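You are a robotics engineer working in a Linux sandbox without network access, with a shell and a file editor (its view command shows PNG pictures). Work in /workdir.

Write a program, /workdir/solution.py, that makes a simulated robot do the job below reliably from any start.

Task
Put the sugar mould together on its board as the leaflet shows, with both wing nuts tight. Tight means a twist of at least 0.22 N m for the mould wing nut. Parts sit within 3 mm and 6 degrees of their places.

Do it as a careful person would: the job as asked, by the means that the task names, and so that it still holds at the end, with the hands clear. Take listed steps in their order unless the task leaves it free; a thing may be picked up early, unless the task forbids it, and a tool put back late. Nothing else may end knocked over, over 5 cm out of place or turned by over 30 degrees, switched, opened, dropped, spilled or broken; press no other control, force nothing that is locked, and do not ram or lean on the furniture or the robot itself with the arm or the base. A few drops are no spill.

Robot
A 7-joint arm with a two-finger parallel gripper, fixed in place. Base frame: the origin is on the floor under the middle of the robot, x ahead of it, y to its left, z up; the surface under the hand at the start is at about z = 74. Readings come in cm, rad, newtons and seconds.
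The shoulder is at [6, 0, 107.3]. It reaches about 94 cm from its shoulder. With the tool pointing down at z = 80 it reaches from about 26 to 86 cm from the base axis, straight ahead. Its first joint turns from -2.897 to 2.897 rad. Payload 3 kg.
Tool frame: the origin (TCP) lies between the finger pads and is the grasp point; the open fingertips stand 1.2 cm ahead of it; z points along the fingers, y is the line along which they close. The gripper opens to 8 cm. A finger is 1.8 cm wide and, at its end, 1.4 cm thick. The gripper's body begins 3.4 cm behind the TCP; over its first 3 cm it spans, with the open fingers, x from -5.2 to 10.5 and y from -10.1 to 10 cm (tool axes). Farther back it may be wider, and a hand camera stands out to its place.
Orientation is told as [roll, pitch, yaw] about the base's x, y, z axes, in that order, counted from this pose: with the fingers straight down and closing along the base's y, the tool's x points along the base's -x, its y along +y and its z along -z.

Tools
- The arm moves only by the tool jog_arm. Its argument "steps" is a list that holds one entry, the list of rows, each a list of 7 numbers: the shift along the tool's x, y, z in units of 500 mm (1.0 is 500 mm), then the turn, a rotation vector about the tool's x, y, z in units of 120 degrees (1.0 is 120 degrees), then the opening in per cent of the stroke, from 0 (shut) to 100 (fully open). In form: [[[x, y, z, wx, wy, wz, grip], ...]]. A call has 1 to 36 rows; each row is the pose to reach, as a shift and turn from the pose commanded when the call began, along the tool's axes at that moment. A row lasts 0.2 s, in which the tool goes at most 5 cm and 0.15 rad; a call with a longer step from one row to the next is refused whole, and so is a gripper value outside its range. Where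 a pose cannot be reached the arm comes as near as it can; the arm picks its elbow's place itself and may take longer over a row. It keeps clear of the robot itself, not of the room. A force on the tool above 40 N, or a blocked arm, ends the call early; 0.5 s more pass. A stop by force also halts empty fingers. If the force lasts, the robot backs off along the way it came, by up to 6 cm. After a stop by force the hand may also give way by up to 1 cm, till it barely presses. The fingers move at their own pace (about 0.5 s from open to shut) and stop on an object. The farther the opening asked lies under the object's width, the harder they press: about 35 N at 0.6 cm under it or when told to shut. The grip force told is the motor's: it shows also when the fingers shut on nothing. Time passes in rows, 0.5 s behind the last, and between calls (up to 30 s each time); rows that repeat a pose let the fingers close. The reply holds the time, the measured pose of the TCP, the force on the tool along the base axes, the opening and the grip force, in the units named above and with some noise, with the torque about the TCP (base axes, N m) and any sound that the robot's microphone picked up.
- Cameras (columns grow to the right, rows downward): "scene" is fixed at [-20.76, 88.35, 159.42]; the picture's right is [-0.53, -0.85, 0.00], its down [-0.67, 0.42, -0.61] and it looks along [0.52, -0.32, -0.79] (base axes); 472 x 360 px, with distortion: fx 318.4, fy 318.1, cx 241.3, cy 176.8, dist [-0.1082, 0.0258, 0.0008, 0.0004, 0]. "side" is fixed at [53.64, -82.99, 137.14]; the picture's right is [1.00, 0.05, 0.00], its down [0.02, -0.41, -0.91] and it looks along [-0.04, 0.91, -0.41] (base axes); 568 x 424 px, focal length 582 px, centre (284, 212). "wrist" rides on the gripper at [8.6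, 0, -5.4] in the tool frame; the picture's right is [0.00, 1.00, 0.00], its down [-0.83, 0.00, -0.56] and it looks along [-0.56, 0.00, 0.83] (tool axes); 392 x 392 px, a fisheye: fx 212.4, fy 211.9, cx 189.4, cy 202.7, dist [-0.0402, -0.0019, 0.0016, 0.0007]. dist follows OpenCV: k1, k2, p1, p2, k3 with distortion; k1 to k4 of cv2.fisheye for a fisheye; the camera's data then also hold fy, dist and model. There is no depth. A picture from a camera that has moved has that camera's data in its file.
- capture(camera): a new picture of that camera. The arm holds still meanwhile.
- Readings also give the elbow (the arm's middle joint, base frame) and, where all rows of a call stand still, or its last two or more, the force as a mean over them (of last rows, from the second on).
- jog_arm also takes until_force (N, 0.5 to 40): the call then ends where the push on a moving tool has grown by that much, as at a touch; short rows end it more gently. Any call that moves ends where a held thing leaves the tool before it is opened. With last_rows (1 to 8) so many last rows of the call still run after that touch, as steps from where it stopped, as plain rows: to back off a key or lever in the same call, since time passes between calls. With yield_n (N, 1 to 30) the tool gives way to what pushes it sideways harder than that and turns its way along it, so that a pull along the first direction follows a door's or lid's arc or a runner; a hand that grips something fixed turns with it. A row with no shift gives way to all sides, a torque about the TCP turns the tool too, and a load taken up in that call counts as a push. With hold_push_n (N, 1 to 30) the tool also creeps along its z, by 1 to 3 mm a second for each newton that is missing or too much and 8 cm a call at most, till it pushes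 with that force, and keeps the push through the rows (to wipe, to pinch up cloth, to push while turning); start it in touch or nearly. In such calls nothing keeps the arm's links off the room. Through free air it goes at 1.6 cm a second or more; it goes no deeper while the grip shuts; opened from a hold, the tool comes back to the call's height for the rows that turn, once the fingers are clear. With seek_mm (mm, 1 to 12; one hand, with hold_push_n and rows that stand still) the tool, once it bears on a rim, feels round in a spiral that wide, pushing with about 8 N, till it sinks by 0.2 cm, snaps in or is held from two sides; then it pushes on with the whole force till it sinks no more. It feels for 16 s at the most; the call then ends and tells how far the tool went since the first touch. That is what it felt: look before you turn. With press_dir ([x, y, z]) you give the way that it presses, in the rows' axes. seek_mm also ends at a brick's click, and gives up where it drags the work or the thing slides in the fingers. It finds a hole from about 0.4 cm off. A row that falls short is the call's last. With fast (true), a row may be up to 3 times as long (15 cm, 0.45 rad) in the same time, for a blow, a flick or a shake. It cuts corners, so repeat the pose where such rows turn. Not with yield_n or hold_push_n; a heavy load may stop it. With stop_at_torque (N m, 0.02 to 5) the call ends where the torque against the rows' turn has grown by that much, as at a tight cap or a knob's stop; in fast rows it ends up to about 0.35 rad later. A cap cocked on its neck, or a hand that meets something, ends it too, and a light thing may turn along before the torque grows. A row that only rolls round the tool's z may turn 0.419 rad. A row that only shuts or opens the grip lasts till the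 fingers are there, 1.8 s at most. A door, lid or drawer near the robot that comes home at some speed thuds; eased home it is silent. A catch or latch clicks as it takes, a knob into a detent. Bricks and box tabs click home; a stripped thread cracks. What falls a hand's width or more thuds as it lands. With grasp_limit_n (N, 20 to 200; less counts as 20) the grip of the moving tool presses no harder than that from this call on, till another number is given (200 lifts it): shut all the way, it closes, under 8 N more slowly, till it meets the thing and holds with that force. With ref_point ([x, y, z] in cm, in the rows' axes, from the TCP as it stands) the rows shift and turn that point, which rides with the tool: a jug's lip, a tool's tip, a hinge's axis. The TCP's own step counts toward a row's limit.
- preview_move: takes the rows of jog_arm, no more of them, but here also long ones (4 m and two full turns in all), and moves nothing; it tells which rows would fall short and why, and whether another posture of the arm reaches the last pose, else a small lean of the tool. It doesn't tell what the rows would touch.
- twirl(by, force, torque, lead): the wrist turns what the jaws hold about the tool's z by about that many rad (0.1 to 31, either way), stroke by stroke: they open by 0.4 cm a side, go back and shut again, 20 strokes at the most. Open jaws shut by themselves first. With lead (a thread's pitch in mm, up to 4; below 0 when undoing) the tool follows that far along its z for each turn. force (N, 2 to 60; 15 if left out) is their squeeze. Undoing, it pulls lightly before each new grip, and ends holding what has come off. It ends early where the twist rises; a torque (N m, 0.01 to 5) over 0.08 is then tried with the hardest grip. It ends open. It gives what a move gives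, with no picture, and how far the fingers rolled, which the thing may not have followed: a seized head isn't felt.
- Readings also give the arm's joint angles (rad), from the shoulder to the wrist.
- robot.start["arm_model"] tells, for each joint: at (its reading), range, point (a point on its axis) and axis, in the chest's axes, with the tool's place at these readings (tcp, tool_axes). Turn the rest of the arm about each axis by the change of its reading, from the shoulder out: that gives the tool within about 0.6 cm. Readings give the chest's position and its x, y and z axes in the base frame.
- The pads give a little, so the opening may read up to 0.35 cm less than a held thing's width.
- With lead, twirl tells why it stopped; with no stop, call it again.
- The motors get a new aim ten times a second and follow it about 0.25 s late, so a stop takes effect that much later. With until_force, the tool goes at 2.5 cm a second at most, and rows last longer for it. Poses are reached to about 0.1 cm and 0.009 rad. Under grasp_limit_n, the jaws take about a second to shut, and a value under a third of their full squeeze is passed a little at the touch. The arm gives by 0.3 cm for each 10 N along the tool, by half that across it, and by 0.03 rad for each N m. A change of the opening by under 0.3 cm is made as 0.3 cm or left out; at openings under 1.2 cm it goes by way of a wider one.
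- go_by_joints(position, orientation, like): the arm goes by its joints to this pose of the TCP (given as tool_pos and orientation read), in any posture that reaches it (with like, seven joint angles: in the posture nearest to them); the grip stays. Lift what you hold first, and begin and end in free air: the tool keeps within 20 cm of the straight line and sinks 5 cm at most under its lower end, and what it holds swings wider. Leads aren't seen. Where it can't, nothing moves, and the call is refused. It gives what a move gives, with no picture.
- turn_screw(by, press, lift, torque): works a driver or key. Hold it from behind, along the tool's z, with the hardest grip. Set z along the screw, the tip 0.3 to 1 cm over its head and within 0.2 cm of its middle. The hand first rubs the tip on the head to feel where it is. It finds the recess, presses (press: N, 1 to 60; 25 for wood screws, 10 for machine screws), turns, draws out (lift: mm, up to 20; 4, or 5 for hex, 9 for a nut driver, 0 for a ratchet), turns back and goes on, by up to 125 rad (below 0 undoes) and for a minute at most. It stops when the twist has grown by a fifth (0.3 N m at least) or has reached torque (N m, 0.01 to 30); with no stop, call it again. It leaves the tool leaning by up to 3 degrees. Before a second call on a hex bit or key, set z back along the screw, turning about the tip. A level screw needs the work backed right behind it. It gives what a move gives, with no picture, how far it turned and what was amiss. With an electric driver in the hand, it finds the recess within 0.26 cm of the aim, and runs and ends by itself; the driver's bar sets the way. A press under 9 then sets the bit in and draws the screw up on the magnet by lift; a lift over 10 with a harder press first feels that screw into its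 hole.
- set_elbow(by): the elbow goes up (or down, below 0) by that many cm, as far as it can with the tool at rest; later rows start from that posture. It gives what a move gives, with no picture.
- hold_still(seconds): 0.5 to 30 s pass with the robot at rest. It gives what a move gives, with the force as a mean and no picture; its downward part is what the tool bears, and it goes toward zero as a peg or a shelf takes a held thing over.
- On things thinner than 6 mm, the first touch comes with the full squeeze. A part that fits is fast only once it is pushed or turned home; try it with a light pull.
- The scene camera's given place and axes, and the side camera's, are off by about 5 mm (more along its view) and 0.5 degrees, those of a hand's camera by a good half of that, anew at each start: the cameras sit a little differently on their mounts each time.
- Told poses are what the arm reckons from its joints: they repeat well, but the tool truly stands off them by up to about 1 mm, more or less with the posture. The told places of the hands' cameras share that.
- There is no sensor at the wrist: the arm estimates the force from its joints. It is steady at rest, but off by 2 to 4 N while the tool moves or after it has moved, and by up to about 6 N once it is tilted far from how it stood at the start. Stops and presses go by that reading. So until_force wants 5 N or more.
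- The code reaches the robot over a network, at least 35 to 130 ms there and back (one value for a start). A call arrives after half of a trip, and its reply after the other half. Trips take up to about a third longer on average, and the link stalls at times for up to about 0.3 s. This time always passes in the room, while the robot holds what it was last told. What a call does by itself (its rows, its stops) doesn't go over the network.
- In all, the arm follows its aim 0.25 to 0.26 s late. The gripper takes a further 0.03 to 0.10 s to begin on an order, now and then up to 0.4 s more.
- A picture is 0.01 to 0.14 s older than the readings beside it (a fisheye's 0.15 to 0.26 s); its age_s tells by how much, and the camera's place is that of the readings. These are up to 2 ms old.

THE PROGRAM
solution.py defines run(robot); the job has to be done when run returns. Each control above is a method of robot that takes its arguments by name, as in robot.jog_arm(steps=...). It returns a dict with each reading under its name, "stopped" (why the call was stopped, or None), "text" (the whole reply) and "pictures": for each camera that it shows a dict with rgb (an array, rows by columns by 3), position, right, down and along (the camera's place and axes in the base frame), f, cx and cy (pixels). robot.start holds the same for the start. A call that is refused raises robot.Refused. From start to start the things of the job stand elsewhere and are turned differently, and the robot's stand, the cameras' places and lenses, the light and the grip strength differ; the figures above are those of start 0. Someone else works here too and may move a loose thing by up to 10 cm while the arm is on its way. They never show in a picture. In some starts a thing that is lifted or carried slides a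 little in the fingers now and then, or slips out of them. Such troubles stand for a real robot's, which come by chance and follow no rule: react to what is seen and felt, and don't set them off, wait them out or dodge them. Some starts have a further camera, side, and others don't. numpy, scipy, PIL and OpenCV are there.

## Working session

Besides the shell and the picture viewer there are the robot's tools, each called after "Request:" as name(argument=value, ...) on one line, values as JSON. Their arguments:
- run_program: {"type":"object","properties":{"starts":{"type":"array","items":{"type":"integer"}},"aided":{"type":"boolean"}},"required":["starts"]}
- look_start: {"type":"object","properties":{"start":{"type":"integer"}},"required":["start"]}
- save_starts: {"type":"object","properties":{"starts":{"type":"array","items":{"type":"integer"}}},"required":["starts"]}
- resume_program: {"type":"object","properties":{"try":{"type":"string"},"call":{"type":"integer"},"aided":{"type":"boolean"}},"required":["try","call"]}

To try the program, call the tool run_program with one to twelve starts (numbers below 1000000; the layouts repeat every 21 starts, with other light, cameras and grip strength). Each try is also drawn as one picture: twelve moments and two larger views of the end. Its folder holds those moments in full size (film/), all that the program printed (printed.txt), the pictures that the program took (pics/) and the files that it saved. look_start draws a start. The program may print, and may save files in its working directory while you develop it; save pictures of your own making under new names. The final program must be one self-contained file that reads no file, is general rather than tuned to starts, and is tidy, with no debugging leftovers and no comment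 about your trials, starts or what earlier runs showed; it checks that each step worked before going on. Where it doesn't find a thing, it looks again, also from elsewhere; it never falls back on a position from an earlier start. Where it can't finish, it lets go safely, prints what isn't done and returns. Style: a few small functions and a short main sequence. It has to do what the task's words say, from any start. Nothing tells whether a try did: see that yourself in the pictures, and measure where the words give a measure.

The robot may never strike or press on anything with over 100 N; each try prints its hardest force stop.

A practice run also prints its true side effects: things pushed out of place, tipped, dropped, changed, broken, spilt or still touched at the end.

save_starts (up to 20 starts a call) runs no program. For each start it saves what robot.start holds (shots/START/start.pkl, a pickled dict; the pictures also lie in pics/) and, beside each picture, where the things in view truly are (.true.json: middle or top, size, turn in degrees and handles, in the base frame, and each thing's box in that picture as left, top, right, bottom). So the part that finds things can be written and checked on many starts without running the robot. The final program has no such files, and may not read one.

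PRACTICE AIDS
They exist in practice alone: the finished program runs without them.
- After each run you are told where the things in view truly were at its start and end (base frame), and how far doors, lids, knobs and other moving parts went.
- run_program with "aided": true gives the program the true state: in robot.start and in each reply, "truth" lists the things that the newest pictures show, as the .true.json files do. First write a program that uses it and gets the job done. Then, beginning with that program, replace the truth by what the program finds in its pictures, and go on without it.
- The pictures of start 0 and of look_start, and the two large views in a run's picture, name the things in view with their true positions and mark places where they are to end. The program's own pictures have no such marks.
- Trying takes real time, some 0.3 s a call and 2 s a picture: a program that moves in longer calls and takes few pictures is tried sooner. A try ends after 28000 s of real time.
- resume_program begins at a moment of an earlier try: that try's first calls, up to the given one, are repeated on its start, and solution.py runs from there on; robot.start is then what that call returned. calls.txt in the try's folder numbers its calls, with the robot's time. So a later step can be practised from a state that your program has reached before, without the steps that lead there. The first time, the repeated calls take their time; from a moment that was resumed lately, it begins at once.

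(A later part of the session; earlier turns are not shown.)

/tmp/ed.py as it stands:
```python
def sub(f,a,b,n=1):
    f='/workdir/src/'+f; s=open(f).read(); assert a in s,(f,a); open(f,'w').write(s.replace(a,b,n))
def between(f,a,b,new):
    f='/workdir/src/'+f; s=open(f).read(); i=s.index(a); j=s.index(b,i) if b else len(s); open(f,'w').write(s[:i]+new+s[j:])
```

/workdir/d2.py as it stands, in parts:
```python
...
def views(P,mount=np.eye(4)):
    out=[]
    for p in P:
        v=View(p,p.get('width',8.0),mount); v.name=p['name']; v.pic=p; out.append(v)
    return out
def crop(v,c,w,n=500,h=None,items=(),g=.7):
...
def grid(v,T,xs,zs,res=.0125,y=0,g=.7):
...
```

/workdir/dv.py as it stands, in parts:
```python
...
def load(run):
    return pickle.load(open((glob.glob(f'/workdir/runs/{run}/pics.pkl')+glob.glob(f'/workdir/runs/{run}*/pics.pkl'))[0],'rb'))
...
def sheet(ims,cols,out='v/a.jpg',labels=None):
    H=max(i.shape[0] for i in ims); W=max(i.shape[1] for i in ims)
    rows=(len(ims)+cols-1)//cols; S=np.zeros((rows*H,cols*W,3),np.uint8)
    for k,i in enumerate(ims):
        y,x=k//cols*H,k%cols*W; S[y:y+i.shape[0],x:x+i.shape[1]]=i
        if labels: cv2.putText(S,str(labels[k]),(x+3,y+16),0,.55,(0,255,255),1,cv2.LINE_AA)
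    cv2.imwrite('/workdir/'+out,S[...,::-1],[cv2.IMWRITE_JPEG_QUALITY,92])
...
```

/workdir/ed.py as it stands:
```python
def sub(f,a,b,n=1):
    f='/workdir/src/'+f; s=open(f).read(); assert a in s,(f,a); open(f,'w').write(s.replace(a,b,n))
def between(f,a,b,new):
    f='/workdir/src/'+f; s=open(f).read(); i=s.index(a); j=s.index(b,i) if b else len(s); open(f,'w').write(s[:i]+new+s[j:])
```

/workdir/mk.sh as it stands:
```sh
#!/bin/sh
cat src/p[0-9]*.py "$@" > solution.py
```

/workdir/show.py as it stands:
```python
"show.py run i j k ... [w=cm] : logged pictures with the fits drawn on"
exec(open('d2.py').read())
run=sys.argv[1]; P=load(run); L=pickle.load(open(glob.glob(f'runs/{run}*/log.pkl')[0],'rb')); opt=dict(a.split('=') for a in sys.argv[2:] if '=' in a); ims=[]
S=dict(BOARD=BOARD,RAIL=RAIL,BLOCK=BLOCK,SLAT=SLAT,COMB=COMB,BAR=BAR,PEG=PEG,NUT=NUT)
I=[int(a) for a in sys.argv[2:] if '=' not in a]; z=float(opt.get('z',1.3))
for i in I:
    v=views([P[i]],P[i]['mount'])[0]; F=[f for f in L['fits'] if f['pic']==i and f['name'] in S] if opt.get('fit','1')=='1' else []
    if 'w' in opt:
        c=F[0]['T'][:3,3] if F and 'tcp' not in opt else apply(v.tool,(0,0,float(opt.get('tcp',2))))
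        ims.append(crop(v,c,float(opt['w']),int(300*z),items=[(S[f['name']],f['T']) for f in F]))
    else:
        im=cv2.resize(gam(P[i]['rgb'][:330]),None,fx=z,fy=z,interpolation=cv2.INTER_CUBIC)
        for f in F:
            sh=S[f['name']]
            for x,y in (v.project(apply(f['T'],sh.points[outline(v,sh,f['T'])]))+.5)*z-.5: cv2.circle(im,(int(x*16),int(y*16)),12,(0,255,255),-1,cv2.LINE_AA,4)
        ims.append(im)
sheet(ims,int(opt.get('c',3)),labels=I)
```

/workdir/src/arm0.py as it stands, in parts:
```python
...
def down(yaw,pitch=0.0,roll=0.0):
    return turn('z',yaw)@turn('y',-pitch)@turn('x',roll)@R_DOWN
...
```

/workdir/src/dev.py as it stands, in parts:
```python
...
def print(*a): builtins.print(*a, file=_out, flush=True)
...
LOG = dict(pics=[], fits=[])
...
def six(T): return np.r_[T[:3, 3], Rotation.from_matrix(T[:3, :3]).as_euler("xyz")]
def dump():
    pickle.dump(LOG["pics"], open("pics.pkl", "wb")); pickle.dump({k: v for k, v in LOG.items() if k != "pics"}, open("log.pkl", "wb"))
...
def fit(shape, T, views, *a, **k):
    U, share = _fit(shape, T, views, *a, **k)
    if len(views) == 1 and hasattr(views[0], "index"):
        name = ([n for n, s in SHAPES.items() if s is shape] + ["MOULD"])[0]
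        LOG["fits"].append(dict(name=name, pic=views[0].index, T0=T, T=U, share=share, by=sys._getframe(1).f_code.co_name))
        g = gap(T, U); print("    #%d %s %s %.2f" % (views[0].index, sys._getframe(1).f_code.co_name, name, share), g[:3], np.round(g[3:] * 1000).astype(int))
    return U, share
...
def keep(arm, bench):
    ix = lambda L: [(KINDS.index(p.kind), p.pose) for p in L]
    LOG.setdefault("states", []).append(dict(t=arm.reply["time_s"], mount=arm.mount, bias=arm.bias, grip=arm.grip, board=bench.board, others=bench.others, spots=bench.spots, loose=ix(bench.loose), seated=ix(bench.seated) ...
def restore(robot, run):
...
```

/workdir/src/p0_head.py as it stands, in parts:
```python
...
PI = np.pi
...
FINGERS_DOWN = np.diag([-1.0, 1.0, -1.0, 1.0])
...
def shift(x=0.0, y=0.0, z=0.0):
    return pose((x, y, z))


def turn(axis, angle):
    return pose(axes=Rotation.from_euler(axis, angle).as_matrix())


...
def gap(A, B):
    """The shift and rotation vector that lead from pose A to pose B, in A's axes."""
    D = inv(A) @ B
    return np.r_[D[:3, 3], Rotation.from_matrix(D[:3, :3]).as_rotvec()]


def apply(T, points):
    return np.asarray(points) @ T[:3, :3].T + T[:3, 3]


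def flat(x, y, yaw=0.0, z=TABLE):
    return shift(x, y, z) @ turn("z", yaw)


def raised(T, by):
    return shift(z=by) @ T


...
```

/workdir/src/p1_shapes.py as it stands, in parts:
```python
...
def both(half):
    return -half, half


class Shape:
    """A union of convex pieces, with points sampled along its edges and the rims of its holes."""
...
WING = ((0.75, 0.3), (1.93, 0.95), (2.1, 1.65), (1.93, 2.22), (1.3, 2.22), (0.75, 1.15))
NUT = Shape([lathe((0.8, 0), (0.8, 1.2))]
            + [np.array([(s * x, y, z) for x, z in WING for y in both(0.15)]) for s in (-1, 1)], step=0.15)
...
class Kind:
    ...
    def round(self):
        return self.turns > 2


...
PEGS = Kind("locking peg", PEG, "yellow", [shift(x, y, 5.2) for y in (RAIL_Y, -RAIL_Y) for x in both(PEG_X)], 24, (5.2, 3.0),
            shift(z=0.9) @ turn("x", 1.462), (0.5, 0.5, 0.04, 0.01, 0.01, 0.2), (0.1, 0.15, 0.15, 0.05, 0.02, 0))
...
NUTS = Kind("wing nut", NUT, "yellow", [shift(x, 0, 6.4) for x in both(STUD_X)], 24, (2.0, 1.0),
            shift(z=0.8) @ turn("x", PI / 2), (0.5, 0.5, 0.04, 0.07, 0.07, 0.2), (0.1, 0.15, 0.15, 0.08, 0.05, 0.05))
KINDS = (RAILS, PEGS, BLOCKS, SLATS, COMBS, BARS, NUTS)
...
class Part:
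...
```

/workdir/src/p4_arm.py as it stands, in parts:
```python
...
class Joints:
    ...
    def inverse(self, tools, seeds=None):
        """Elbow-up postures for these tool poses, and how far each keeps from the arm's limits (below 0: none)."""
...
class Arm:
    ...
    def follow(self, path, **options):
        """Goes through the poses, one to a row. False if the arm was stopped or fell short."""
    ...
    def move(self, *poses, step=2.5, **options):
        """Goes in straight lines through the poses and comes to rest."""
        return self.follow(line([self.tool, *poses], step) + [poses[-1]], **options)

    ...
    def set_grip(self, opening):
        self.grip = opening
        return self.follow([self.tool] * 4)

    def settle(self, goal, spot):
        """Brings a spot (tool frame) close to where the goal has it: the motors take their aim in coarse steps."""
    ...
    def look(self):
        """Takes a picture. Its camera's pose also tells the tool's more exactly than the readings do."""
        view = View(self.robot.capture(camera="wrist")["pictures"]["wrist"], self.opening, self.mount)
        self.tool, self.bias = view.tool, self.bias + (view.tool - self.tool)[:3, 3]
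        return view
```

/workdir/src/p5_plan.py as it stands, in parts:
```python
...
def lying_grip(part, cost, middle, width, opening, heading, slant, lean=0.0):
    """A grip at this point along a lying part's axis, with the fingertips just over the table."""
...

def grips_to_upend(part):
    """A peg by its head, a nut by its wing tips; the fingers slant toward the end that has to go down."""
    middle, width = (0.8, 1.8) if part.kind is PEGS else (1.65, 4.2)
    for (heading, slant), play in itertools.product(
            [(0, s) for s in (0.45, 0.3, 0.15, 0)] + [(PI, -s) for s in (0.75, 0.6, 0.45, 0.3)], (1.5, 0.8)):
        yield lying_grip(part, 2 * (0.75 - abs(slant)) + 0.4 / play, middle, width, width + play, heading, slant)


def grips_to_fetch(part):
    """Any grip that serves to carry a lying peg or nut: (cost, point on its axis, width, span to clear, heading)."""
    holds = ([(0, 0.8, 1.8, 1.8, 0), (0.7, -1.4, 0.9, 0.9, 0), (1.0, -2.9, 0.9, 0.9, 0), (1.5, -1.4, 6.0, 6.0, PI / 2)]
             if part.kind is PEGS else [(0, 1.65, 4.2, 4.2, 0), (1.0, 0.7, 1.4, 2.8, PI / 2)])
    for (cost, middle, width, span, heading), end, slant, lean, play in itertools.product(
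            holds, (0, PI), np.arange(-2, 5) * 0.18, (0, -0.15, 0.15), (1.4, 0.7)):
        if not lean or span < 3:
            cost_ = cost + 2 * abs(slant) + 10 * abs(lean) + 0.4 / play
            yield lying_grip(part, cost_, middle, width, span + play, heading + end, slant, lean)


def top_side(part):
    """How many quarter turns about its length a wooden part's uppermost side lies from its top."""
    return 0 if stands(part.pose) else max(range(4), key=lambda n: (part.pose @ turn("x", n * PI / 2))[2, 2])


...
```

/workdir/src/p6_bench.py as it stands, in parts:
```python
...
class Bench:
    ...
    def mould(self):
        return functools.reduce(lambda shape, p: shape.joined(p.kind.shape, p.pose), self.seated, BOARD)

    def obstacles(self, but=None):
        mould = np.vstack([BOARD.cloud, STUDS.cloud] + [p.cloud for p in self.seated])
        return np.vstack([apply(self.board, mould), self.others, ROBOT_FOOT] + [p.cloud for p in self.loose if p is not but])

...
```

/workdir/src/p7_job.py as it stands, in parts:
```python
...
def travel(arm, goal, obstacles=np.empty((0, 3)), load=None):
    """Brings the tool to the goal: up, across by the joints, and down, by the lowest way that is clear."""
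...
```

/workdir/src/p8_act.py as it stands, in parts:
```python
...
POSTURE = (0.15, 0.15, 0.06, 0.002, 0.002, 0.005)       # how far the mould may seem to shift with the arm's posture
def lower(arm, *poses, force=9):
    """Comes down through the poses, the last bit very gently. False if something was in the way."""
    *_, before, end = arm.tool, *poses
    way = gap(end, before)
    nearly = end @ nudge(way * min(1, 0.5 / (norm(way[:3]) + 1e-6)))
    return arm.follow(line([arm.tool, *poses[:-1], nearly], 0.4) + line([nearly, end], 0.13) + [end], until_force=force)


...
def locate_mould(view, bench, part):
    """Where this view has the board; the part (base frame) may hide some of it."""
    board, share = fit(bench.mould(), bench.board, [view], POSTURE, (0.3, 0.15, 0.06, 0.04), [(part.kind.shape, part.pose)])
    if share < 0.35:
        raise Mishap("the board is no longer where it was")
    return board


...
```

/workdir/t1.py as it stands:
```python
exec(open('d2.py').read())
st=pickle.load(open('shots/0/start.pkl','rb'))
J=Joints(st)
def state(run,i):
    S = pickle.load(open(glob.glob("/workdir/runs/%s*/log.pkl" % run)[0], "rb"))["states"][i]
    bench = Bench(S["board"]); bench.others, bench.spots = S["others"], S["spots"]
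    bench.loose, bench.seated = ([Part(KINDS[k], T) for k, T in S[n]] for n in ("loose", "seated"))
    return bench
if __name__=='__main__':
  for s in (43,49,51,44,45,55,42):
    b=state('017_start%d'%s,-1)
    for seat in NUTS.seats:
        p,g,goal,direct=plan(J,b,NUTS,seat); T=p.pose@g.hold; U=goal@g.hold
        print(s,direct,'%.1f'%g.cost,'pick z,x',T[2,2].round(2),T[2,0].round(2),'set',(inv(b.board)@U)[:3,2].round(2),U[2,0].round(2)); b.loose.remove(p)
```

```bash
cd /workdir && cat runs/021_start43/log.txt; python show.py 021 1 2 4 5 7 9 10 11 12 13 w=7 c=5 z=.9 tcp=1 2>&1 | tail -1
```

```text
wing nut cost 0.3 True [0.01 0.8  1.77 3.14 0.84 1.55]
    #0 take NUT 0.81 [ 0.01 -0.01  0.04] [-11  10  -6]
    #1 take NUT 0.72 [ 0.04 -0.07  0.04] [-9 -6 19]
width 4.06 [ 0.66  0.04  1.81 -2.32  0.03  1.55]
    #2 check_hold NUT 0.23 [-0.03  0.01 -0.05] [ -4 -32   4]
    #2 check_hold NUT 0.16 [-0.01 -0.   -0.  ] [0 0 0]
    #2 locate_mould MOULD 0.57 [-0.03 -0.03  0.03] [ 2  3 -5]
    #3 check_hold NUT 0.27 [-0.    0.02 -0.08] [ -2 -22   1]
    #3 check_hold NUT 0.16 [-0.01  0.   -0.  ] [0 0 0]
    #3 locate_mould MOULD 0.56 [-0.08  0.02  0.02] [ 0  3 -5]
    #4 check_hold NUT 0.23 [ 0.02  0.03 -0.01] [-11 -17   3]
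    #4 check_hold NUT 0.25 [-0.  0. -0.] [0 0 0]
    #4 locate_mould MOULD 0.55 [-0.03  0.02  0.02] [ 1  3 -4]
calls 34
h 1.51 [-2.4, -1.5, -0.1] [-0.12, -0.46, 0.08]
h 1.41 [-2.0, -1.0, -0.2] [-0.12, -0.45, 0.16]
h 1.24 [-1.6, -1.8, 0.5] [-0.02, -0.41, 0.19]
h 1.18 [-2.4, -1.8, -1.0] [-0.16, -0.41, 0.23]
h 1.03 [-1.8, -0.1, -0.6] [-0.24, -0.36, 0.27]
h 0.98 [-2.1, 0.5, 2.0] [-0.21, -0.34, 0.27]
h 0.96 [-2.5, -0.3, 5.7] [-0.25, -0.32, 0.28]
h 0.95 [-2.6, 1.3, 7.5] [-0.26, -0.29, 0.26]
h 0.97 [-2.5, -1.0, 10.3] [-0.29, -0.27, 0.28]
IndexError: list index out of range
```

View /workdir/v/a.jpg

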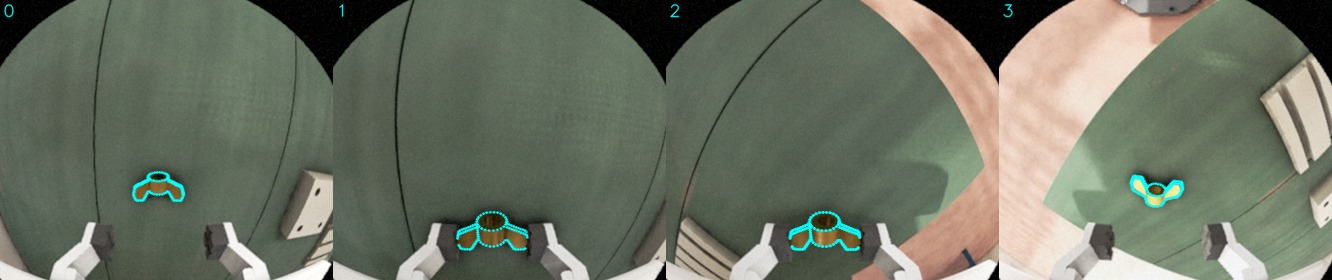

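```bash
cd /workdir && python show.py 021 1 2 4 5 7 9 10 11 12 w=7 c=5 z=.9 tcp=1 2>&1 | tail -1
```

```text
(no output)
```

View /workdir/v/a.jpg

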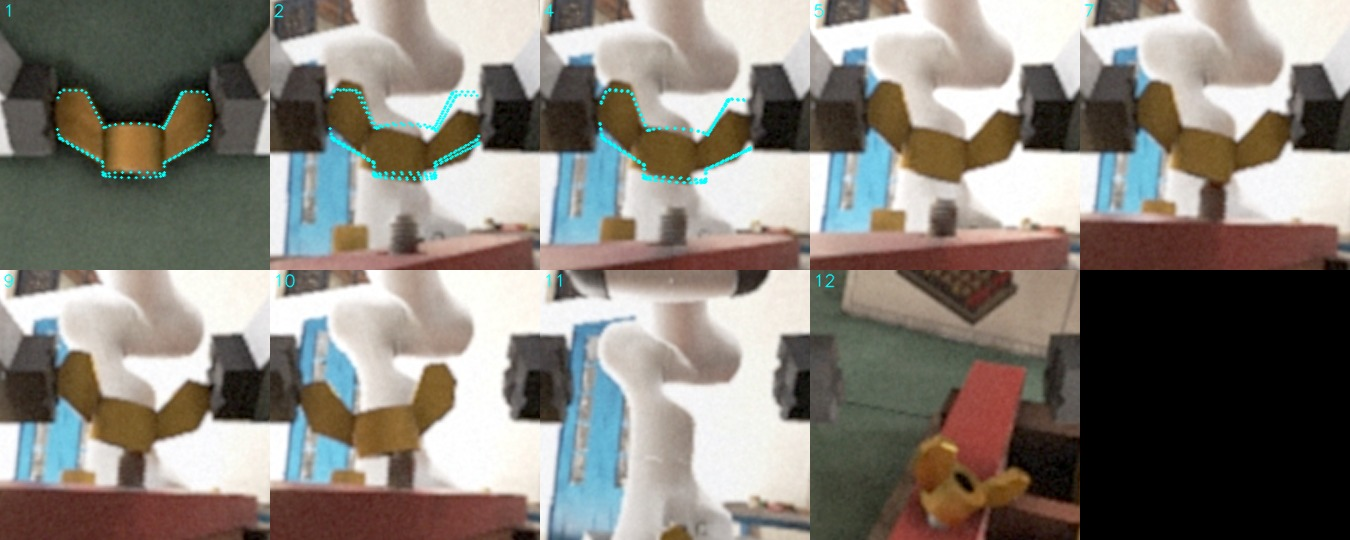

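```bash
cd /workdir && cat > t2.py <<'E'
exec(open('d2.py').read())
P=load('021'); L=pickle.load(open(glob.glob('runs/021*/log.pkl')[0],'rb')); print([p['width'] for p in P],[p['t'] for p in P])
V=views(P,P[0]['mount']); T1=[f for f in L['fits'] if f['pic']==1][0]['T']; H=inv(V[1].tool)@T1; ims=[]
for i in (1,2,4,5,7,9):
    v=V[i]; res=[]
    for a in (-.25,0,.25):
        T0=v.tool@H@shift(z=1.65)@turn('y',a)@shift(z=-1.65)
        res.append(fit(NUT,T0,[v],(.15,.15,.15,.1,.15,.05),(.3,.15,.06,.04)))
    print(i,[round(r[1],2) for r in res]); T=max(res,key=lambda r:r[1])[0]; print('   ',gap(v.tool@H@shift(z=1.65),T@shift(z=1.65)))
    if i in(1,5,9): ims.append(grid(v,T,(-2.7,2.7),(-1.2,2.8),res=.012))
    if i in(1,5,9):
        for x,z in WING:
            for s in(-1,1): cv2.circle(ims[-1],(int((s*x+2.7)/.012),int((2.8-z)/.012)),3,(255,0,0),-1)
sheet(ims,3)
E
python t2.py
```

```text
[5.71, 4.06, 3.93, 3.93, 3.93, 3.93, 3.93, 3.93, 3.93, 3.93, 5.45, 5.45, 5.45] [779.5, 785.3, 796.3, 802.5, 812.4, 823.6, 825.9, 828.3, 830.6, 831.8, 833.8, 836.2, 844.8]
1 [np.float64(0.42), np.float64(0.69), np.float64(0.3)]
    [ 0.015  0.014  0.001 -0.012 -0.007  0.008]
2 [np.float64(0.7), np.float64(0.38), np.float64(0.29)]
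    [-0.027 -0.105 -0.101 -0.016 -0.245 -0.003]
4 [np.float64(0.68), np.float64(0.3), np.float64(0.24)]
    [-0.03  -0.096 -0.105 -0.01  -0.245  0.   ]
5 [np.float64(0.64), np.float64(0.27), np.float64(0.28)]
    [-0.026 -0.084 -0.107 -0.027 -0.244  0.002]
7 [np.float64(0.66), np.float64(0.28), np.float64(0.25)]
    [-0.036 -0.103 -0.104 -0.022 -0.247 -0.002]
9 [np.float64(0.63), np.float64(0.29), np.float64(0.22)]
    [-0.039 -0.097 -0.096 -0.01  -0.249 -0.   ]
```

View /workdir/v/a.jpg

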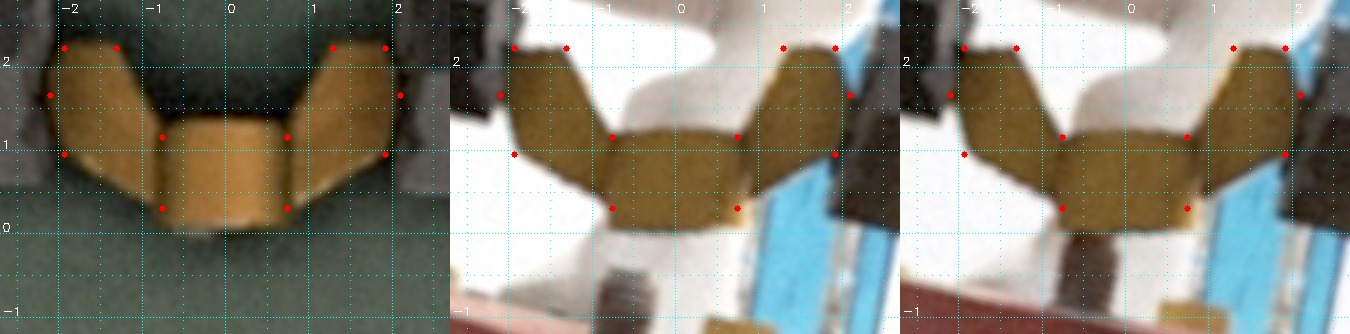

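```bash
cd /workdir && python - <<'E'
exec(open('/workdir/ed.py').read())
between('p5_plan.py','def grips_to_upend','def top_side','''def grips_to_upend(part):
    """A peg by its head, a nut by its wing tips; the fingers slant toward the end that has to go down."""
    middle, width, skews = (0.8, 1.8, [0]) if part.kind is PEGS else (1.65, 4.1, both(FACET))
    for (heading, slant), skew, play in itertools.product(
            [(0, s) for s in (0.45, 0.3, 0.15, 0)] + [(PI, -s) for s in (0.7, 0.55, 0.4, 0.25)], skews, (1.5, 0.8)):
        yield lying_grip(part, 2 * (0.7 - abs(slant)) + 0.4 / play, middle, width, width + play, heading + skew, slant)


def grips_to_fetch(part):
    """Any grip that serves to carry a lying peg or nut: (cost, point on its axis, width, span to clear, heading)."""
    holds = ([(0, 0.8, 1.8, 1.8, 0), (0.7, -1.4, 0.9, 0.9, 0), (1.0, -2.9, 0.9, 0.9, 0), (1.5, -1.4, 6.0, 6.0, PI / 2)]
             if part.kind is PEGS else [(0, 1.65, 4.1, 4.1, skew) for skew in both(FACET)] + [(1.0, 0.7, 1.4, 2.8, PI / 2)])
    for (cost, middle, width, span, heading), end, slant, lean, play in itertools.product(
            holds, (0, PI), np.arange(-2, 5) * 0.18, (0, -0.15, 0.15), (1.4, 0.7)):
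        if not lean or span < 3:
            cost_ = cost + 2 * abs(slant) + 10 * abs(lean) + 0.4 / play
            yield lying_grip(part, cost_, middle, width, span + play, heading + end, slant, lean)


''')
sub('p1_shapes.py','NUT = Shape(','FACET = 0.245                                 # gripped this much askew, the wing tips lie flat on the pads\nNUT = Shape(')
sub('p1_shapes.py','(0.1, 0.15, 0.15, 0.08, 0.05, 0.05))','(0.15, 0.2, 0.15, 0.12, 0.06, 0.06))')
E
sh mk.sh src/dev.py src/x6.py; python t1.py
```

```text
43 True 0.8 pick z,x -0.9 -0.43 set [ 0.84  0.35 -0.41] 0.88
43 True 0.6 pick z,x -0.85 0.52 set [-0.85 -0.13 -0.5 ] -0.83
49 True 0.3 pick z,x -0.76 0.64 set [ 0.67 -0.42 -0.62] -0.75
49 False 1.3 pick z,x -1.0 -0.0 set [ 0.   -0.01 -1.  ] 0.01
51 True 0.3 pick z,x -0.76 0.64 set [ 0.66 -0.43 -0.62] -0.75
51 False 2.0 pick z,x -0.94 -0.35 set [-0.36  0.07 -0.93] -0.36
44 True 0.3 pick z,x -0.76 0.64 set [ 0.65 -0.43 -0.63] -0.74
44 False 1.6 pick z,x -0.98 0.18 set [-0.13 -0.08 -0.99] 0.16
45 False 0.6 pick z,x -0.98 -0.18 set [-0.04 -0.16 -0.99] -0.17
45 False 0.3 pick z,x -1.0 0.0 set [ 0.01  0.   -1.  ] 0.0
55 True 0.3 pick z,x -0.76 0.64 set [ 0.66 -0.44 -0.62] -0.75
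55 True 0.3 pick z,x -0.76 0.64 set [-0.76 -0.15 -0.63] -0.74
42 True 1.4 pick z,x -0.99 -0.15 set [ 0.97  0.2  -0.16] 0.96
42 False 0.6 pick z,x -0.98 0.18 set [ 0.02 -0.13 -0.99] 0.14
```

Request:
resume_program(try="017_start43", call=521)

```text
start 43: the program ran to its end; ended at 827 s after 45 calls; force stops 0; side effects: none; picture: runs/022_start43/film.png
truly, at the start (base frame, cm): side rail middle [10.8, 64.5, 75.6], turned 47.0 degrees; end block middle [74.3, 51.3, 75.4], turned -120.0 degrees; long comb middle [0.0, 76.3, 75.8], turned 30.0 degrees; red clamp bar middle [11.5, 45.3, 75.0], turned 39.0 degrees; side rail middle [8.1, 68.8, 75.6], turned 44.0 degrees; end block middle [55.5, 33.9, 75.4], turned -45.0 degrees; long comb middle [2.0, 72.8, 75.8], turned 30.0 degrees; red clamp bar middle [26.5, 28.6, 75.0], turned -143.0 degrees; cross slat middle [42.9, 22.4, 75.8], turned -45.0 degrees; cross slat middle [66.5, 7.3, 75.4], turned 164.0 degrees; cross slat middle [48.6, 16.8, 75.8], turned -45.0 degrees; cross slat middle [51.4, 13.9, 75.8], turned -45.0 degrees; cross slat middle [43.2, 29.2, 75.4], turned -34.0 degrees; yellow locking peg middle [43.7, 6.7, 74.7], turned 48.0 degrees; yellow locking peg middle [63.6, 48.5, 74.7], turned 133.0 degrees; yellow locking peg middle [77.7, 16.2, 74.7], turned -14.0 degrees
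truly, at the end (base frame, cm): side rail middle [37.0, 54.1, 77.6], turned 135.0 degrees; end block middle [41.0, 39.0, 77.8], turned 135.0 degrees; long comb middle [33.2, 50.2, 77.8], turned 135.0 degrees; red clamp bar middle [22.1, 58.0, 79.4], turned 135.0 degrees; side rail middle [25.8, 42.9, 77.6], turned -45.0 degrees; end block middle [21.9, 58.0, 77.8], turned -45.0 degrees; long comb middle [29.7, 46.8, 77.8], turned -45.0 degrees; red clamp bar middle [41.0, 38.9, 79.4], turned -45.0 degrees; cross slat middle [34.4, 45.6, 77.8], turned -45.0 degrees; cross slat middle [25.5, 54.5, 77.8], turned -45.0 degrees; cross slat middle [31.4, 48.5, 77.8], turned 135.0 degrees; cross slat middle [28.5, 51.5, 77.8], turned 135.0 degrees; cross slat middle [37.4, 42.6, 77.8], turned -45.0 degrees; yellow locking peg middle [32.6, 58.6, 77.9], turned 112.0 degrees; yellow locking peg middle [21.4, 47.3, 77.9], turned 88.0 degrees; yellow locking peg middle [41.5, 49.6, 77.9], turned 75.0 degrees
```

```bash
cd /workdir && cat runs/022_start43/log.txt; python show.py 022 1 2 4 5 6 7 8 9 w=7 c=4 z=1 tcp=1.5 2>&1 | tail -1
```

```text
wing nut cost 0.8 True [-0.02  0.75  1.5   2.61 -1.08 -1.11]
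    #0 take NUT 0.69 [-0.01  0.02  0.04] [ 20 -13 -13]
    #1 take NUT 0.59 [0.03 0.09 0.04] [-24  -9  -5]
width 3.96 [-0.98 -0.41  1.23 -2.02  0.12 -1.35]
    #2 check_hold NUT 0.60 [ 0.01  0.07 -0.  ] [  8 -33  -1]
    #2 check_hold NUT 0.31 [-0.01  0.02  0.  ] [0 0 0]
    #2 locate_mould MOULD 0.63 [-0.1  -0.02  0.  ] [ 0 -2 -1]
    #3 check_hold NUT 0.61 [ 0.03 -0.01  0.01] [ -6 -12   0]
    #3 check_hold NUT 0.61 [-0. -0.  0.] [0 0 0]
    #3 locate_mould MOULD 0.64 [-0.1  -0.03  0.01] [ 0 -2 -1]
calls 17
h 1.53 [0.3, 0.4, -1.5] [0.11, -0.12, -0.2]
h 1.45 [0.7, 0.7, -0.6] [0.16, 0.02, -0.26]
h 1.33 [1.2, 0.8, -0.8] [0.08, 0.02, -0.34]
h 1.22 [0.8, 0.2, -0.4] [0.1, -0.01, -0.26]
h 1.01 [-0.1, -0.1, -0.3] [0.09, 0.04, -0.22]
h 0.92 [-0.6, 1.1, 0.0] [0.04, 0.05, -0.27]
h 0.84 [0.0, -1.0, 1.4] [0.13, 0.01, -0.31]
h 0.84 [0.0, -0.9, 3.3] [0.13, 0.01, -0.28]
h 0.83 [-0.2, -1.9, 5.8] [0.12, 0.02, -0.26]
h 0.83 [-0.5, -2.7, 8.2] [0.06, -0.02, -0.24]
```

View /workdir/v/a.jpg

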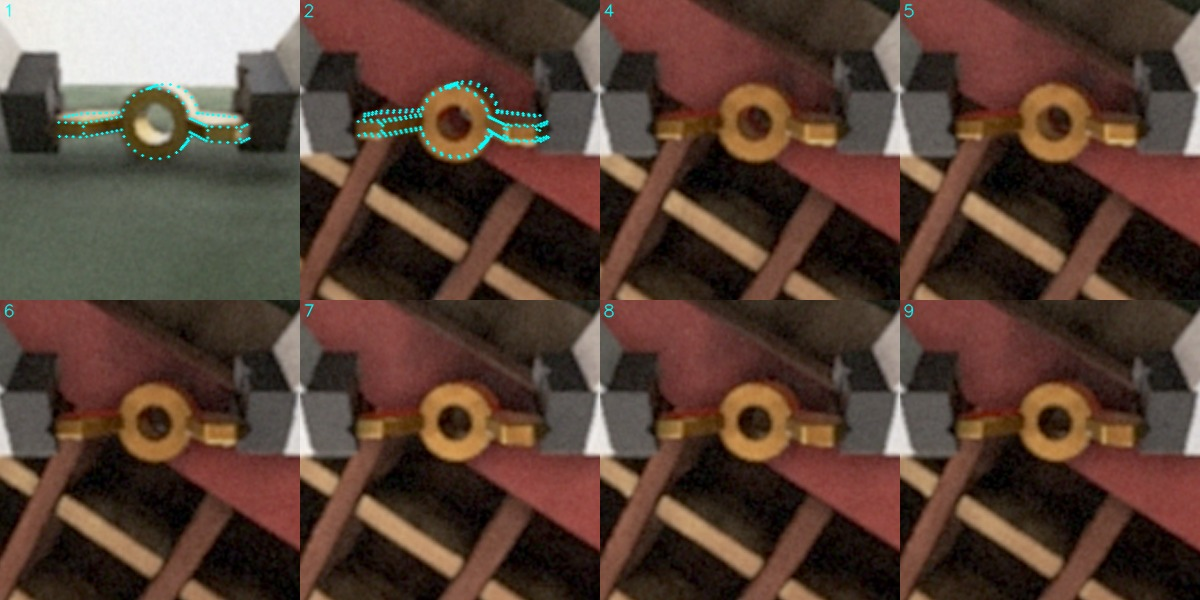

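```bash
cd /workdir && cat > t2.py <<'E'
exec(open('t1.py').read())
P=load(sys.argv[1]); b=state('017_start43',-1); V=views(P,P[0]['mount']); ims=[]; print(len(P))
for i in map(int,sys.argv[2:]):
    v=V[i]; board,sh=fit(b.mould(),b.board,[v],POSTURE,(.3,.15,.06,.04))
    S=board@NUTS.seats[0]; res=[fit(NUT,raised(S,h)@turn('z',a),[v],(.1,.1,.3,.05,.05,.2),(.3,.15,.06,.04)) for a in np.arange(8)*PI/8 for h in (.2,.9)]
    T,s=max(res,key=lambda r:r[1]); print(i,'%.2f'%sh,'%.2f'%s,six(inv(S)@T))
    ims+=[crop(v,apply(S,(0,0,1.5)),7,330),crop(v,apply(S,(0,0,1.5)),7,330,items=[(NUT,T)])]
sheet(ims,4)
E
python t2.py 022 10 11
```

```text
43 True 0.8 pick z,x -0.9 -0.43 set [ 0.84  0.35 -0.41] 0.88
43 True 0.6 pick z,x -0.85 0.52 set [-0.85 -0.13 -0.5 ] -0.83
49 True 0.3 pick z,x -0.76 0.64 set [ 0.67 -0.42 -0.62] -0.75
49 False 1.3 pick z,x -1.0 -0.0 set [ 0.   -0.01 -1.  ] 0.01
51 True 0.3 pick z,x -0.76 0.64 set [ 0.66 -0.43 -0.62] -0.75
51 False 2.0 pick z,x -0.94 -0.35 set [-0.36  0.07 -0.93] -0.36
44 True 0.3 pick z,x -0.76 0.64 set [ 0.65 -0.43 -0.63] -0.74
44 False 1.6 pick z,x -0.98 0.18 set [-0.13 -0.08 -0.99] 0.16
45 False 0.6 pick z,x -0.98 -0.18 set [-0.04 -0.16 -0.99] -0.17
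45 False 0.3 pick z,x -1.0 0.0 set [ 0.01  0.   -1.  ] 0.0
55 True 0.3 pick z,x -0.76 0.64 set [ 0.66 -0.44 -0.62] -0.75
55 True 0.3 pick z,x -0.76 0.64 set [-0.76 -0.15 -0.63] -0.74
42 True 1.4 pick z,x -0.99 -0.15 set [ 0.97  0.2  -0.16] 0.96
42 False 0.6 pick z,x -0.98 0.18 set [ 0.02 -0.13 -0.99] 0.14
13
10 0.64 0.53 [-0.003  0.017  0.928 -0.004 -0.002  0.774]
11 0.62 0.64 [-0.014 -0.014  0.911  0.003 -0.018  2.096]
```

View /workdir/v/a.jpg

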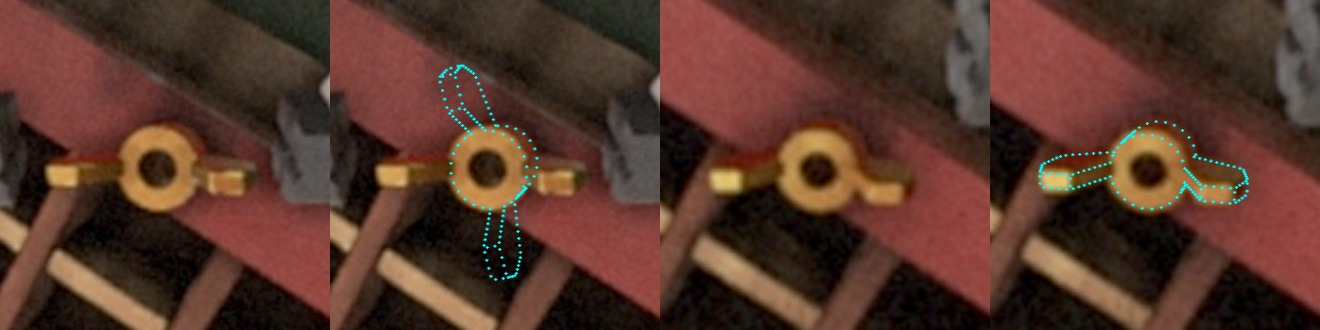

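```bash
cd /workdir && sed -i "s/^if __name__=='__main__':/if sys.argv[0]=='t1.py':/" t1.py && cat > src/x7.py <<'E'


def run(robot):
    try:
        arm,bench=restore(robot,'022')
        seat=NUTS.seats[0]; view=arm.look()
        board=locate_mould(view,bench,Part(NUTS,bench.board@raised(seat,.9)))
        T,share=fit(NUT,board@raised(seat,.9)@turn('z',2.096),[view],(.05,.05,.2,.03,.03,.2)); print(six(inv(board@seat)@T),share)
        yaw=np.arctan2(T[1,0],T[0,0]); c=(board@seat)[:3,3]
        tools=[flat(*c[:2],yaw+PI/2+k*PI,c[2]+.9+1.65)@FINGERS_DOWN for k in (0,1)]
        q,m=arm.joints.inverse(tools); print(q,m)
        tool=tools[q[:,6].argmin()]
        arm.grip=5.4; travel(arm,raised(tool,2),bench.obstacles()); view=arm.look()
        board=locate_mould(view,bench,Part(NUTS,T)); tool[:2,3]=(board@seat)[:2,3]
        arm.settle(raised(tool,1),(0,0,0)); lower(arm,raised(arm.tool,-1)); arm.look(); print('calls',LOG['calls'])
        for i in range(24):
            arm.set_grip(0); w=arm.opening; T0=arm.tool
            ok=arm.follow([arm.tool@turn('z',a) for a in np.arange(1,11)*PI/10],hold_push_n=6,stop_at_torque=.15)
            print(i,ok,'w',w,arm.opening,'h %.2f'%(arm.tool[2,3]-c[2]-1.65),gap(T0,arm.tool),arm.reply['contact_force'],arm.reply['moment'],'q7 %.2f'%arm.q[6],arm.reply['time_s'],LOG['calls'])
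            if i<2 or not ok: arm.look()
            if not ok: break
            arm.set_grip(5.2); z=arm.tool[2,3]
            back=tool.copy(); back[2,3]=z
            arm.follow([back@turn('z',a) for a in np.arange(7,-1,-1)*PI/8]+[back])
        keep(arm,bench)
    finally: dump()
E
sh mk.sh src/dev.py src/x7.py; tail -n1 runs/022_start43/calls.txt
```

```text
566 826.7 s capture
```

Request:
resume_program(try="022_start43", call=566)

```text
start 43: the program ran to its end; ended at 842 s after 15 calls; force stops 0; side effects: mould nut0 is still touched; picture: runs/023_start43/film.png
truly, at the start (base frame, cm): side rail middle [10.8, 64.5, 75.6], turned 47.0 degrees; end block middle [74.3, 51.3, 75.4], turned -120.0 degrees; long comb middle [0.0, 76.3, 75.8], turned 30.0 degrees; red clamp bar middle [11.5, 45.3, 75.0], turned 39.0 degrees; side rail middle [8.1, 68.8, 75.6], turned 44.0 degrees; end block middle [55.5, 33.9, 75.4], turned -45.0 degrees; long comb middle [2.0, 72.8, 75.8], turned 30.0 degrees; red clamp bar middle [26.5, 28.6, 75.0], turned -143.0 degrees; cross slat middle [42.9, 22.4, 75.8], turned -45.0 degrees; cross slat middle [66.5, 7.3, 75.4], turned 164.0 degrees; cross slat middle [48.6, 16.8, 75.8], turned -45.0 degrees; cross slat middle [51.4, 13.9, 75.8], turned -45.0 degrees; cross slat middle [43.2, 29.2, 75.4], turned -34.0 degrees; yellow locking peg middle [43.7, 6.7, 74.7], turned 48.0 degrees; yellow locking peg middle [63.6, 48.5, 74.7], turned 133.0 degrees; yellow locking peg middle [77.7, 16.2, 74.7], turned -14.0 degrees
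truly, at the end (base frame, cm): side rail middle [37.0, 54.1, 77.6], turned 135.0 degrees; end block middle [41.0, 39.0, 77.8], turned 135.0 degrees; long comb middle [33.2, 50.2, 77.8], turned 135.0 degrees; red clamp bar middle [22.1, 58.0, 79.4], turned 135.0 degrees; side rail middle [25.8, 42.9, 77.6], turned -45.0 degrees; end block middle [21.9, 58.0, 77.8], turned -46.0 degrees; long comb middle [29.7, 46.8, 77.8], turned -45.0 degrees; red clamp bar middle [41.0, 38.9, 79.4], turned -45.0 degrees; cross slat middle [34.4, 45.6, 77.8], turned -45.0 degrees; cross slat middle [25.5, 54.5, 77.8], turned -45.0 degrees; cross slat middle [31.4, 48.5, 77.8], turned 135.0 degrees; cross slat middle [28.5, 51.5, 77.8], turned 135.0 degrees; cross slat middle [37.4, 42.6, 77.8], turned -45.0 degrees; yellow locking peg middle [32.6, 58.6, 77.9], turned 112.0 degrees; yellow locking peg middle [21.4, 47.4, 77.9], turned 88.0 degrees; yellow locking peg middle [41.5, 49.6, 77.9], turned 75.0 degrees
```

```bash
cd /workdir && cut -c1-250 runs/023_start43/log.txt
```

```text
    #0 locate_mould MOULD 0.69 [-0.07  0.02  0.01] [ 0 -1 -3]
    #0 run NUT 0.46 [-0.01 -0.01 -0.11] [  6   0 -19]
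[ 0.01 -0.01  0.79  0.01  0.    2.08] 0.4626865671641791
[[ 1.3   0.52 -0.    2.02  0.    0.6  -1.56]
 [ 1.3   0.52 -0.    2.02  0.    0.6   1.58]] [1.01 0.49]
    #1 locate_mould MOULD 0.66 [-0.08 -0.02  0.02] [-1 -1 -3]
calls 9
    !! t=842.2 stopped in row 3: the torque grew by the amount asked; the commanded p [] [0.0, 1.2, -1.0] 4.06
0 False w 4.06 4.06 h 0.93 [ 0.01 -0.03  0.01  0.    0.    0.61] [0.0, 1.2, -1.0] [-0.21, 0.04, 0.14] q7 -1.00 842.2 11
```

```bash
cd /workdir && python - <<'E'
exec(open('/workdir/ed.py').read())
between('x7.py',"        arm.settle(raised(tool,1)","        keep(arm","""        arm.settle(raised(tool,1.5),(0,0,0)); T1=arm.tool
        for thr in (.05,.1,.2):
            ok=arm.follow([arm.tool@turn('z',a) for a in np.arange(1,11)*PI/10],stop_at_torque=thr); print('air',thr,ok,gap(T1,arm.tool),arm.reply['moment'])
            arm.move(T1); print('   back',arm.reply['moment'])
        arm.settle(raised(tool,1),(0,0,0)); lower(arm,raised(arm.tool,-1)); arm.look(); print('calls',LOG['calls'])
        for i in range(20):
            arm.set_grip(0); w=arm.opening; T0=arm.tool; m0=arm.reply['moment']
            ok=arm.follow([arm.tool@turn('z',a) for a in np.arange(1,11)*PI/10],hold_push_n=6,stop_at_torque=.3)
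            print(i,ok,'w',w,arm.opening,'h %.2f'%(arm.tool[2,3]-c[2]-1.65),gap(T0,arm.tool),arm.reply['contact_force'],m0,arm.reply['moment'],'q7 %.2f'%arm.q[6],arm.reply['time_s'],LOG['calls'])
            if i<1 or not ok: arm.look(); print(arm.reply['text'])
            if not ok: break
            arm.set_grip(5.2); z=arm.tool[2,3]
            back=tool.copy(); back[2,3]=z
            arm.follow([back@turn('z',a) for a in np.arange(7,-1,-1)*PI/8]+[back])
""")
E
sh mk.sh src/dev.py src/x7.py
```

```text
(no output)
```

Request:
resume_program(try="022_start43", call=566)

```text
start 43: the program crashed; ended at 847 s after 18 calls; force stops 0; side effects: none; picture: runs/024_start43/film.png
truly, at the start (base frame, cm): side rail middle [10.8, 64.5, 75.6], turned 47.0 degrees; end block middle [74.3, 51.3, 75.4], turned -120.0 degrees; long comb middle [0.0, 76.3, 75.8], turned 30.0 degrees; red clamp bar middle [11.5, 45.3, 75.0], turned 39.0 degrees; side rail middle [8.1, 68.8, 75.6], turned 44.0 degrees; end block middle [55.5, 33.9, 75.4], turned -45.0 degrees; long comb middle [2.0, 72.8, 75.8], turned 30.0 degrees; red clamp bar middle [26.5, 28.6, 75.0], turned -143.0 degrees; cross slat middle [42.9, 22.4, 75.8], turned -45.0 degrees; cross slat middle [66.5, 7.3, 75.4], turned 164.0 degrees; cross slat middle [48.6, 16.8, 75.8], turned -45.0 degrees; cross slat middle [51.4, 13.9, 75.8], turned -45.0 degrees; cross slat middle [43.2, 29.2, 75.4], turned -34.0 degrees; yellow locking peg middle [43.7, 6.7, 74.7], turned 48.0 degrees; yellow locking peg middle [63.6, 48.5, 74.7], turned 133.0 degrees; yellow locking peg middle [77.7, 16.2, 74.7], turned -14.0 degrees
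truly, at the end (base frame, cm): side rail middle [37.0, 54.1, 77.6], turned 135.0 degrees; end block middle [41.0, 39.0, 77.8], turned 135.0 degrees; long comb middle [33.2, 50.2, 77.8], turned 135.0 degrees; red clamp bar middle [22.1, 58.0, 79.4], turned 135.0 degrees; side rail middle [25.8, 42.9, 77.6], turned -45.0 degrees; end block middle [21.9, 58.0, 77.8], turned -45.0 degrees; long comb middle [29.7, 46.8, 77.8], turned -45.0 degrees; red clamp bar middle [41.0, 38.9, 79.4], turned -45.0 degrees; cross slat middle [34.4, 45.6, 77.8], turned -45.0 degrees; cross slat middle [25.5, 54.5, 77.8], turned -45.0 degrees; cross slat middle [31.4, 48.5, 77.8], turned 135.0 degrees; cross slat middle [28.5, 51.5, 77.8], turned 135.0 degrees; cross slat middle [37.4, 42.6, 77.8], turned -45.0 degrees; yellow locking peg middle [32.6, 58.6, 77.9], turned 112.0 degrees; yellow locking peg middle [21.4, 47.3, 77.9], turned 88.0 degrees; yellow locking peg middle [41.5, 49.6, 77.9], turned 75.0 degrees
Traceback (most recent call last):
  File "solution.py", line 1104, in run
    arm.settle(raised(tool,1),(0,0,0)); lower(arm,raised(arm.tool,-1)); arm.look(); print('calls',LOG['calls'])
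    ~~~~~~~~~~^^^^^^^^^^^^^^^^^^^^^^^^
  File "solution.py", line 612, in settle
    self.follow([shift(*miss) @ spun(self.tool, yaw * (abs(yaw) >= 0.005), spot)] * 2)
    ~~~~~~~~~~~^^^^^^^^^^^^^^^^^^^^^^^^^^^^^^^^^^^^^^^^^^^^^^^^^^^^^^^^^^^^^^^^^^^^^^^
  File "solution.py", line 577, in follow
    if not self.note(self.robot.jog_arm(steps=[np.array(rows).tolist()], **options)):
                     ~~~~~~~~~~~~~~~~~~^^^^^^^^^^^^^^^^^^^^^^^^^^^^^^^^^^^^^^^^^^^^
Refused: row 1 steps farther than a row can; nothing moved
```

```bash
cd /workdir && cut -c1-330 runs/024_start43/log.txt | grep -v "^chest\|^elbow\|^joint ang\|^orient\|^tool_pos"
```

```text
    #0 locate_mould MOULD 0.68 [-0.07  0.03  0.01] [ 0 -1 -2]
    #0 run NUT 0.50 [-0.01 -0.   -0.11] [  6   0 -20]
[ 0.01 -0.01  0.79  0.01  0.    2.08] 0.5
[[ 1.3   0.52 -0.    2.02  0.    0.6  -1.56]
 [ 1.3   0.52 -0.    2.02  0.    0.6   1.58]] [1.01 0.49]
    #1 locate_mould MOULD 0.65 [-0.05 -0.03  0.04] [-1 -1 -3]
    !! t=838.5 stopped in row 3: the torque grew by the amount asked; the commanded p [] [-0.8, 0.6, 0.8] 5.45
air 0.05 False [-0.05  0.04 -0.04 -0.   -0.01  0.34] [-0.32, -0.02, -0.15]
   back [-0.05, 0.04, 0.15]
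air 0.1 True [ 0.03 -0.01  0.   -0.   -0.   -3.14] [-0.08, 0.03, 0.19]
    !! t=845.1 None ["out of reach, approached as far as the arm can: row 11 (row 11: the arm would meet the robot's body; short by 0.0 cm and 0.122 rad)"] [1.4, 0.6, 0.3] 5.45
   back [-0.06, 0.07, -0.09]
    !! t=845.8 None ["out of reach, approached as far as the arm can: row 1 (row 1: the arm would meet the robot's body; short by 0.0 cm and 0.314 rad)"] [1.3, 0.6, 0.3] 5.45
air 0.2 False [ 0.07 -0.08  0.    0.   -0.   -1.99] [-0.06, 0.07, -0.09]
    !! t=846.6 None ["out of reach, approached as far as the arm can: row 1 (row 1: the arm would meet the robot's body; short by 0.0 cm and 0.122 rad)"] [1.3, 0.6, 0.3] 5.45
   back [-0.08, 0.09, -0.08]
    !! t=847.3 None ["out of reach, approached as far as the arm can: row 1 (row 1: the arm would meet the robot's body; short by 0.0 cm and 0.122 rad)"] [1.3, 0.6, 0.3] 5.45
```

```bash
cd /workdir && python - <<'E'
exec(open('/workdir/ed.py').read())
between('x7.py',"        arm.settle(raised(tool,1.5)","        keep(arm","""        arm.settle(raised(tool,1),(0,0,0)); lower(arm,raised(arm.tool,-1)); arm.look(); print('calls',LOG['calls'])
        for i in range(20):
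            arm.set_grip(0); w=arm.opening; T0=arm.tool; m0=arm.reply['moment']; n=10 if T0[2,3]-c[2]-1.65>.35 else 30
            ok=arm.follow([arm.tool@turn('z',a) for a in np.arange(1,n+1)*PI/n],hold_push_n=6,stop_at_torque=.3)
            print(i,ok,'w',w,arm.opening,'h %.2f'%(arm.tool[2,3]-c[2]-1.65),gap(T0,arm.tool),arm.reply['contact_force'],m0,arm.reply['moment'],'q7 %.2f'%arm.q[6],arm.reply['time_s'],LOG['calls'])
            if i<1 or not ok: arm.look(); print(arm.reply['text'])
            if not ok: break
            arm.set_grip(5.2); z=arm.tool[2,3]
            back=tool.copy(); back[2,3]=z
            arm.follow([back@turn('z',a) for a in np.arange(7,-1,-1)*PI/8]+[back])
""")
E
sh mk.sh src/dev.py src/x7.py
```

```text
(no output)
```

Request:
resume_program(try="022_start43", call=566)

```text
start 43: the program ran to its end; ended at 843 s after 13 calls; force stops 0; side effects: mould nut0 is still touched; picture: runs/025_start43/film.png
truly, at the start (base frame, cm): side rail middle [10.8, 64.5, 75.6], turned 47.0 degrees; end block middle [74.3, 51.3, 75.4], turned -120.0 degrees; long comb middle [0.0, 76.3, 75.8], turned 30.0 degrees; red clamp bar middle [11.5, 45.3, 75.0], turned 39.0 degrees; side rail middle [8.1, 68.8, 75.6], turned 44.0 degrees; end block middle [55.5, 33.9, 75.4], turned -45.0 degrees; long comb middle [2.0, 72.8, 75.8], turned 30.0 degrees; red clamp bar middle [26.5, 28.6, 75.0], turned -143.0 degrees; cross slat middle [42.9, 22.4, 75.8], turned -45.0 degrees; cross slat middle [66.5, 7.3, 75.4], turned 164.0 degrees; cross slat middle [48.6, 16.8, 75.8], turned -45.0 degrees; cross slat middle [51.4, 13.9, 75.8], turned -45.0 degrees; cross slat middle [43.2, 29.2, 75.4], turned -34.0 degrees; yellow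 locking peg middle [43.7, 6.7, 74.7], turned 48.0 degrees; yellow locking peg middle [63.6, 48.5, 74.7], turned 133.0 degrees; yellow locking peg middle [77.7, 16.2, 74.7], turned -14.0 degrees
truly, at the end (base frame, cm): side rail middle [37.0, 54.1, 77.6], turned 135.0 degrees; end block middle [41.0, 39.0, 77.8], turned 135.0 degrees; long comb middle [33.2, 50.2, 77.8], turned 135.0 degrees; red clamp bar middle [22.1, 58.0, 79.4], turned 135.0 degrees; side rail middle [25.8, 42.9, 77.6], turned -45.0 degrees; end block middle [21.9, 58.0, 77.8], turned -46.0 degrees; long comb middle [29.7, 46.8, 77.8], turned -45.0 degrees; red clamp bar middle [41.0, 38.9, 79.4], turned -45.0 degrees; cross slat middle [34.4, 45.6, 77.8], turned -45.0 degrees; cross slat middle [25.5, 54.5, 77.8], turned -45.0 degrees; cross slat middle [31.4, 48.5, 77.8], turned 135.0 degrees; cross slat middle [28.5, 51.5, 77.8], turned 135.0 degrees; cross slat middle [37.4, 42.6, 77.8], turned -45.0 degrees; yellow locking peg middle [32.6, 58.6, 77.9], turned 112.0 degrees; yellow locking peg middle [21.4, 47.4, 77.9], turned 88.0 degrees; yellow locking peg middle [41.5, 49.6, 77.9], turned 75.0 degrees
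```

```bash
cd /workdir && cut -c1-330 runs/025_start43/log.txt | grep -v "^chest\|^elbow\|^joint ang\|^orient\|^tool_pos"
```

```text
    #0 locate_mould MOULD 0.68 [-0.07  0.03  0.01] [ 0 -1 -2]
    #0 run NUT 0.50 [-0.01 -0.   -0.11] [  6   0 -20]
[ 0.01 -0.01  0.79  0.01  0.    2.08] 0.5
[[ 1.3   0.52 -0.    2.02  0.    0.6  -1.56]
 [ 1.3   0.52 -0.    2.02  0.    0.6   1.58]] [1.01 0.49]
    #1 locate_mould MOULD 0.63 [-0.06 -0.04  0.01] [-1 -1 -3]
calls 7
    !! t=842.7 stopped in row 9: the torque grew by the amount asked; the commanded p [] [-2.9, 0.9, 0.3] 4.06
0 False w 4.06 4.06 h 0.88 [ 0.05 -0.02  0.04  0.    0.01  2.23] [-2.9, 0.9, 0.3] [-0.1, -0.17, -0.08] [-0.04, -0.15, -0.04] q7 0.47 842.7 9
time_s: 842.7
contact_force: [-2.9, 0.9, 0.3]
moment: [-0.04, -0.15, -0.04]
gripper_width: 4.06
finger_force: 31.1
joints allow a turn about the tool's z of: [1.92, -4.887]
stopped in row 9: the torque grew by the amount asked; the commanded pose is now the measured one
```

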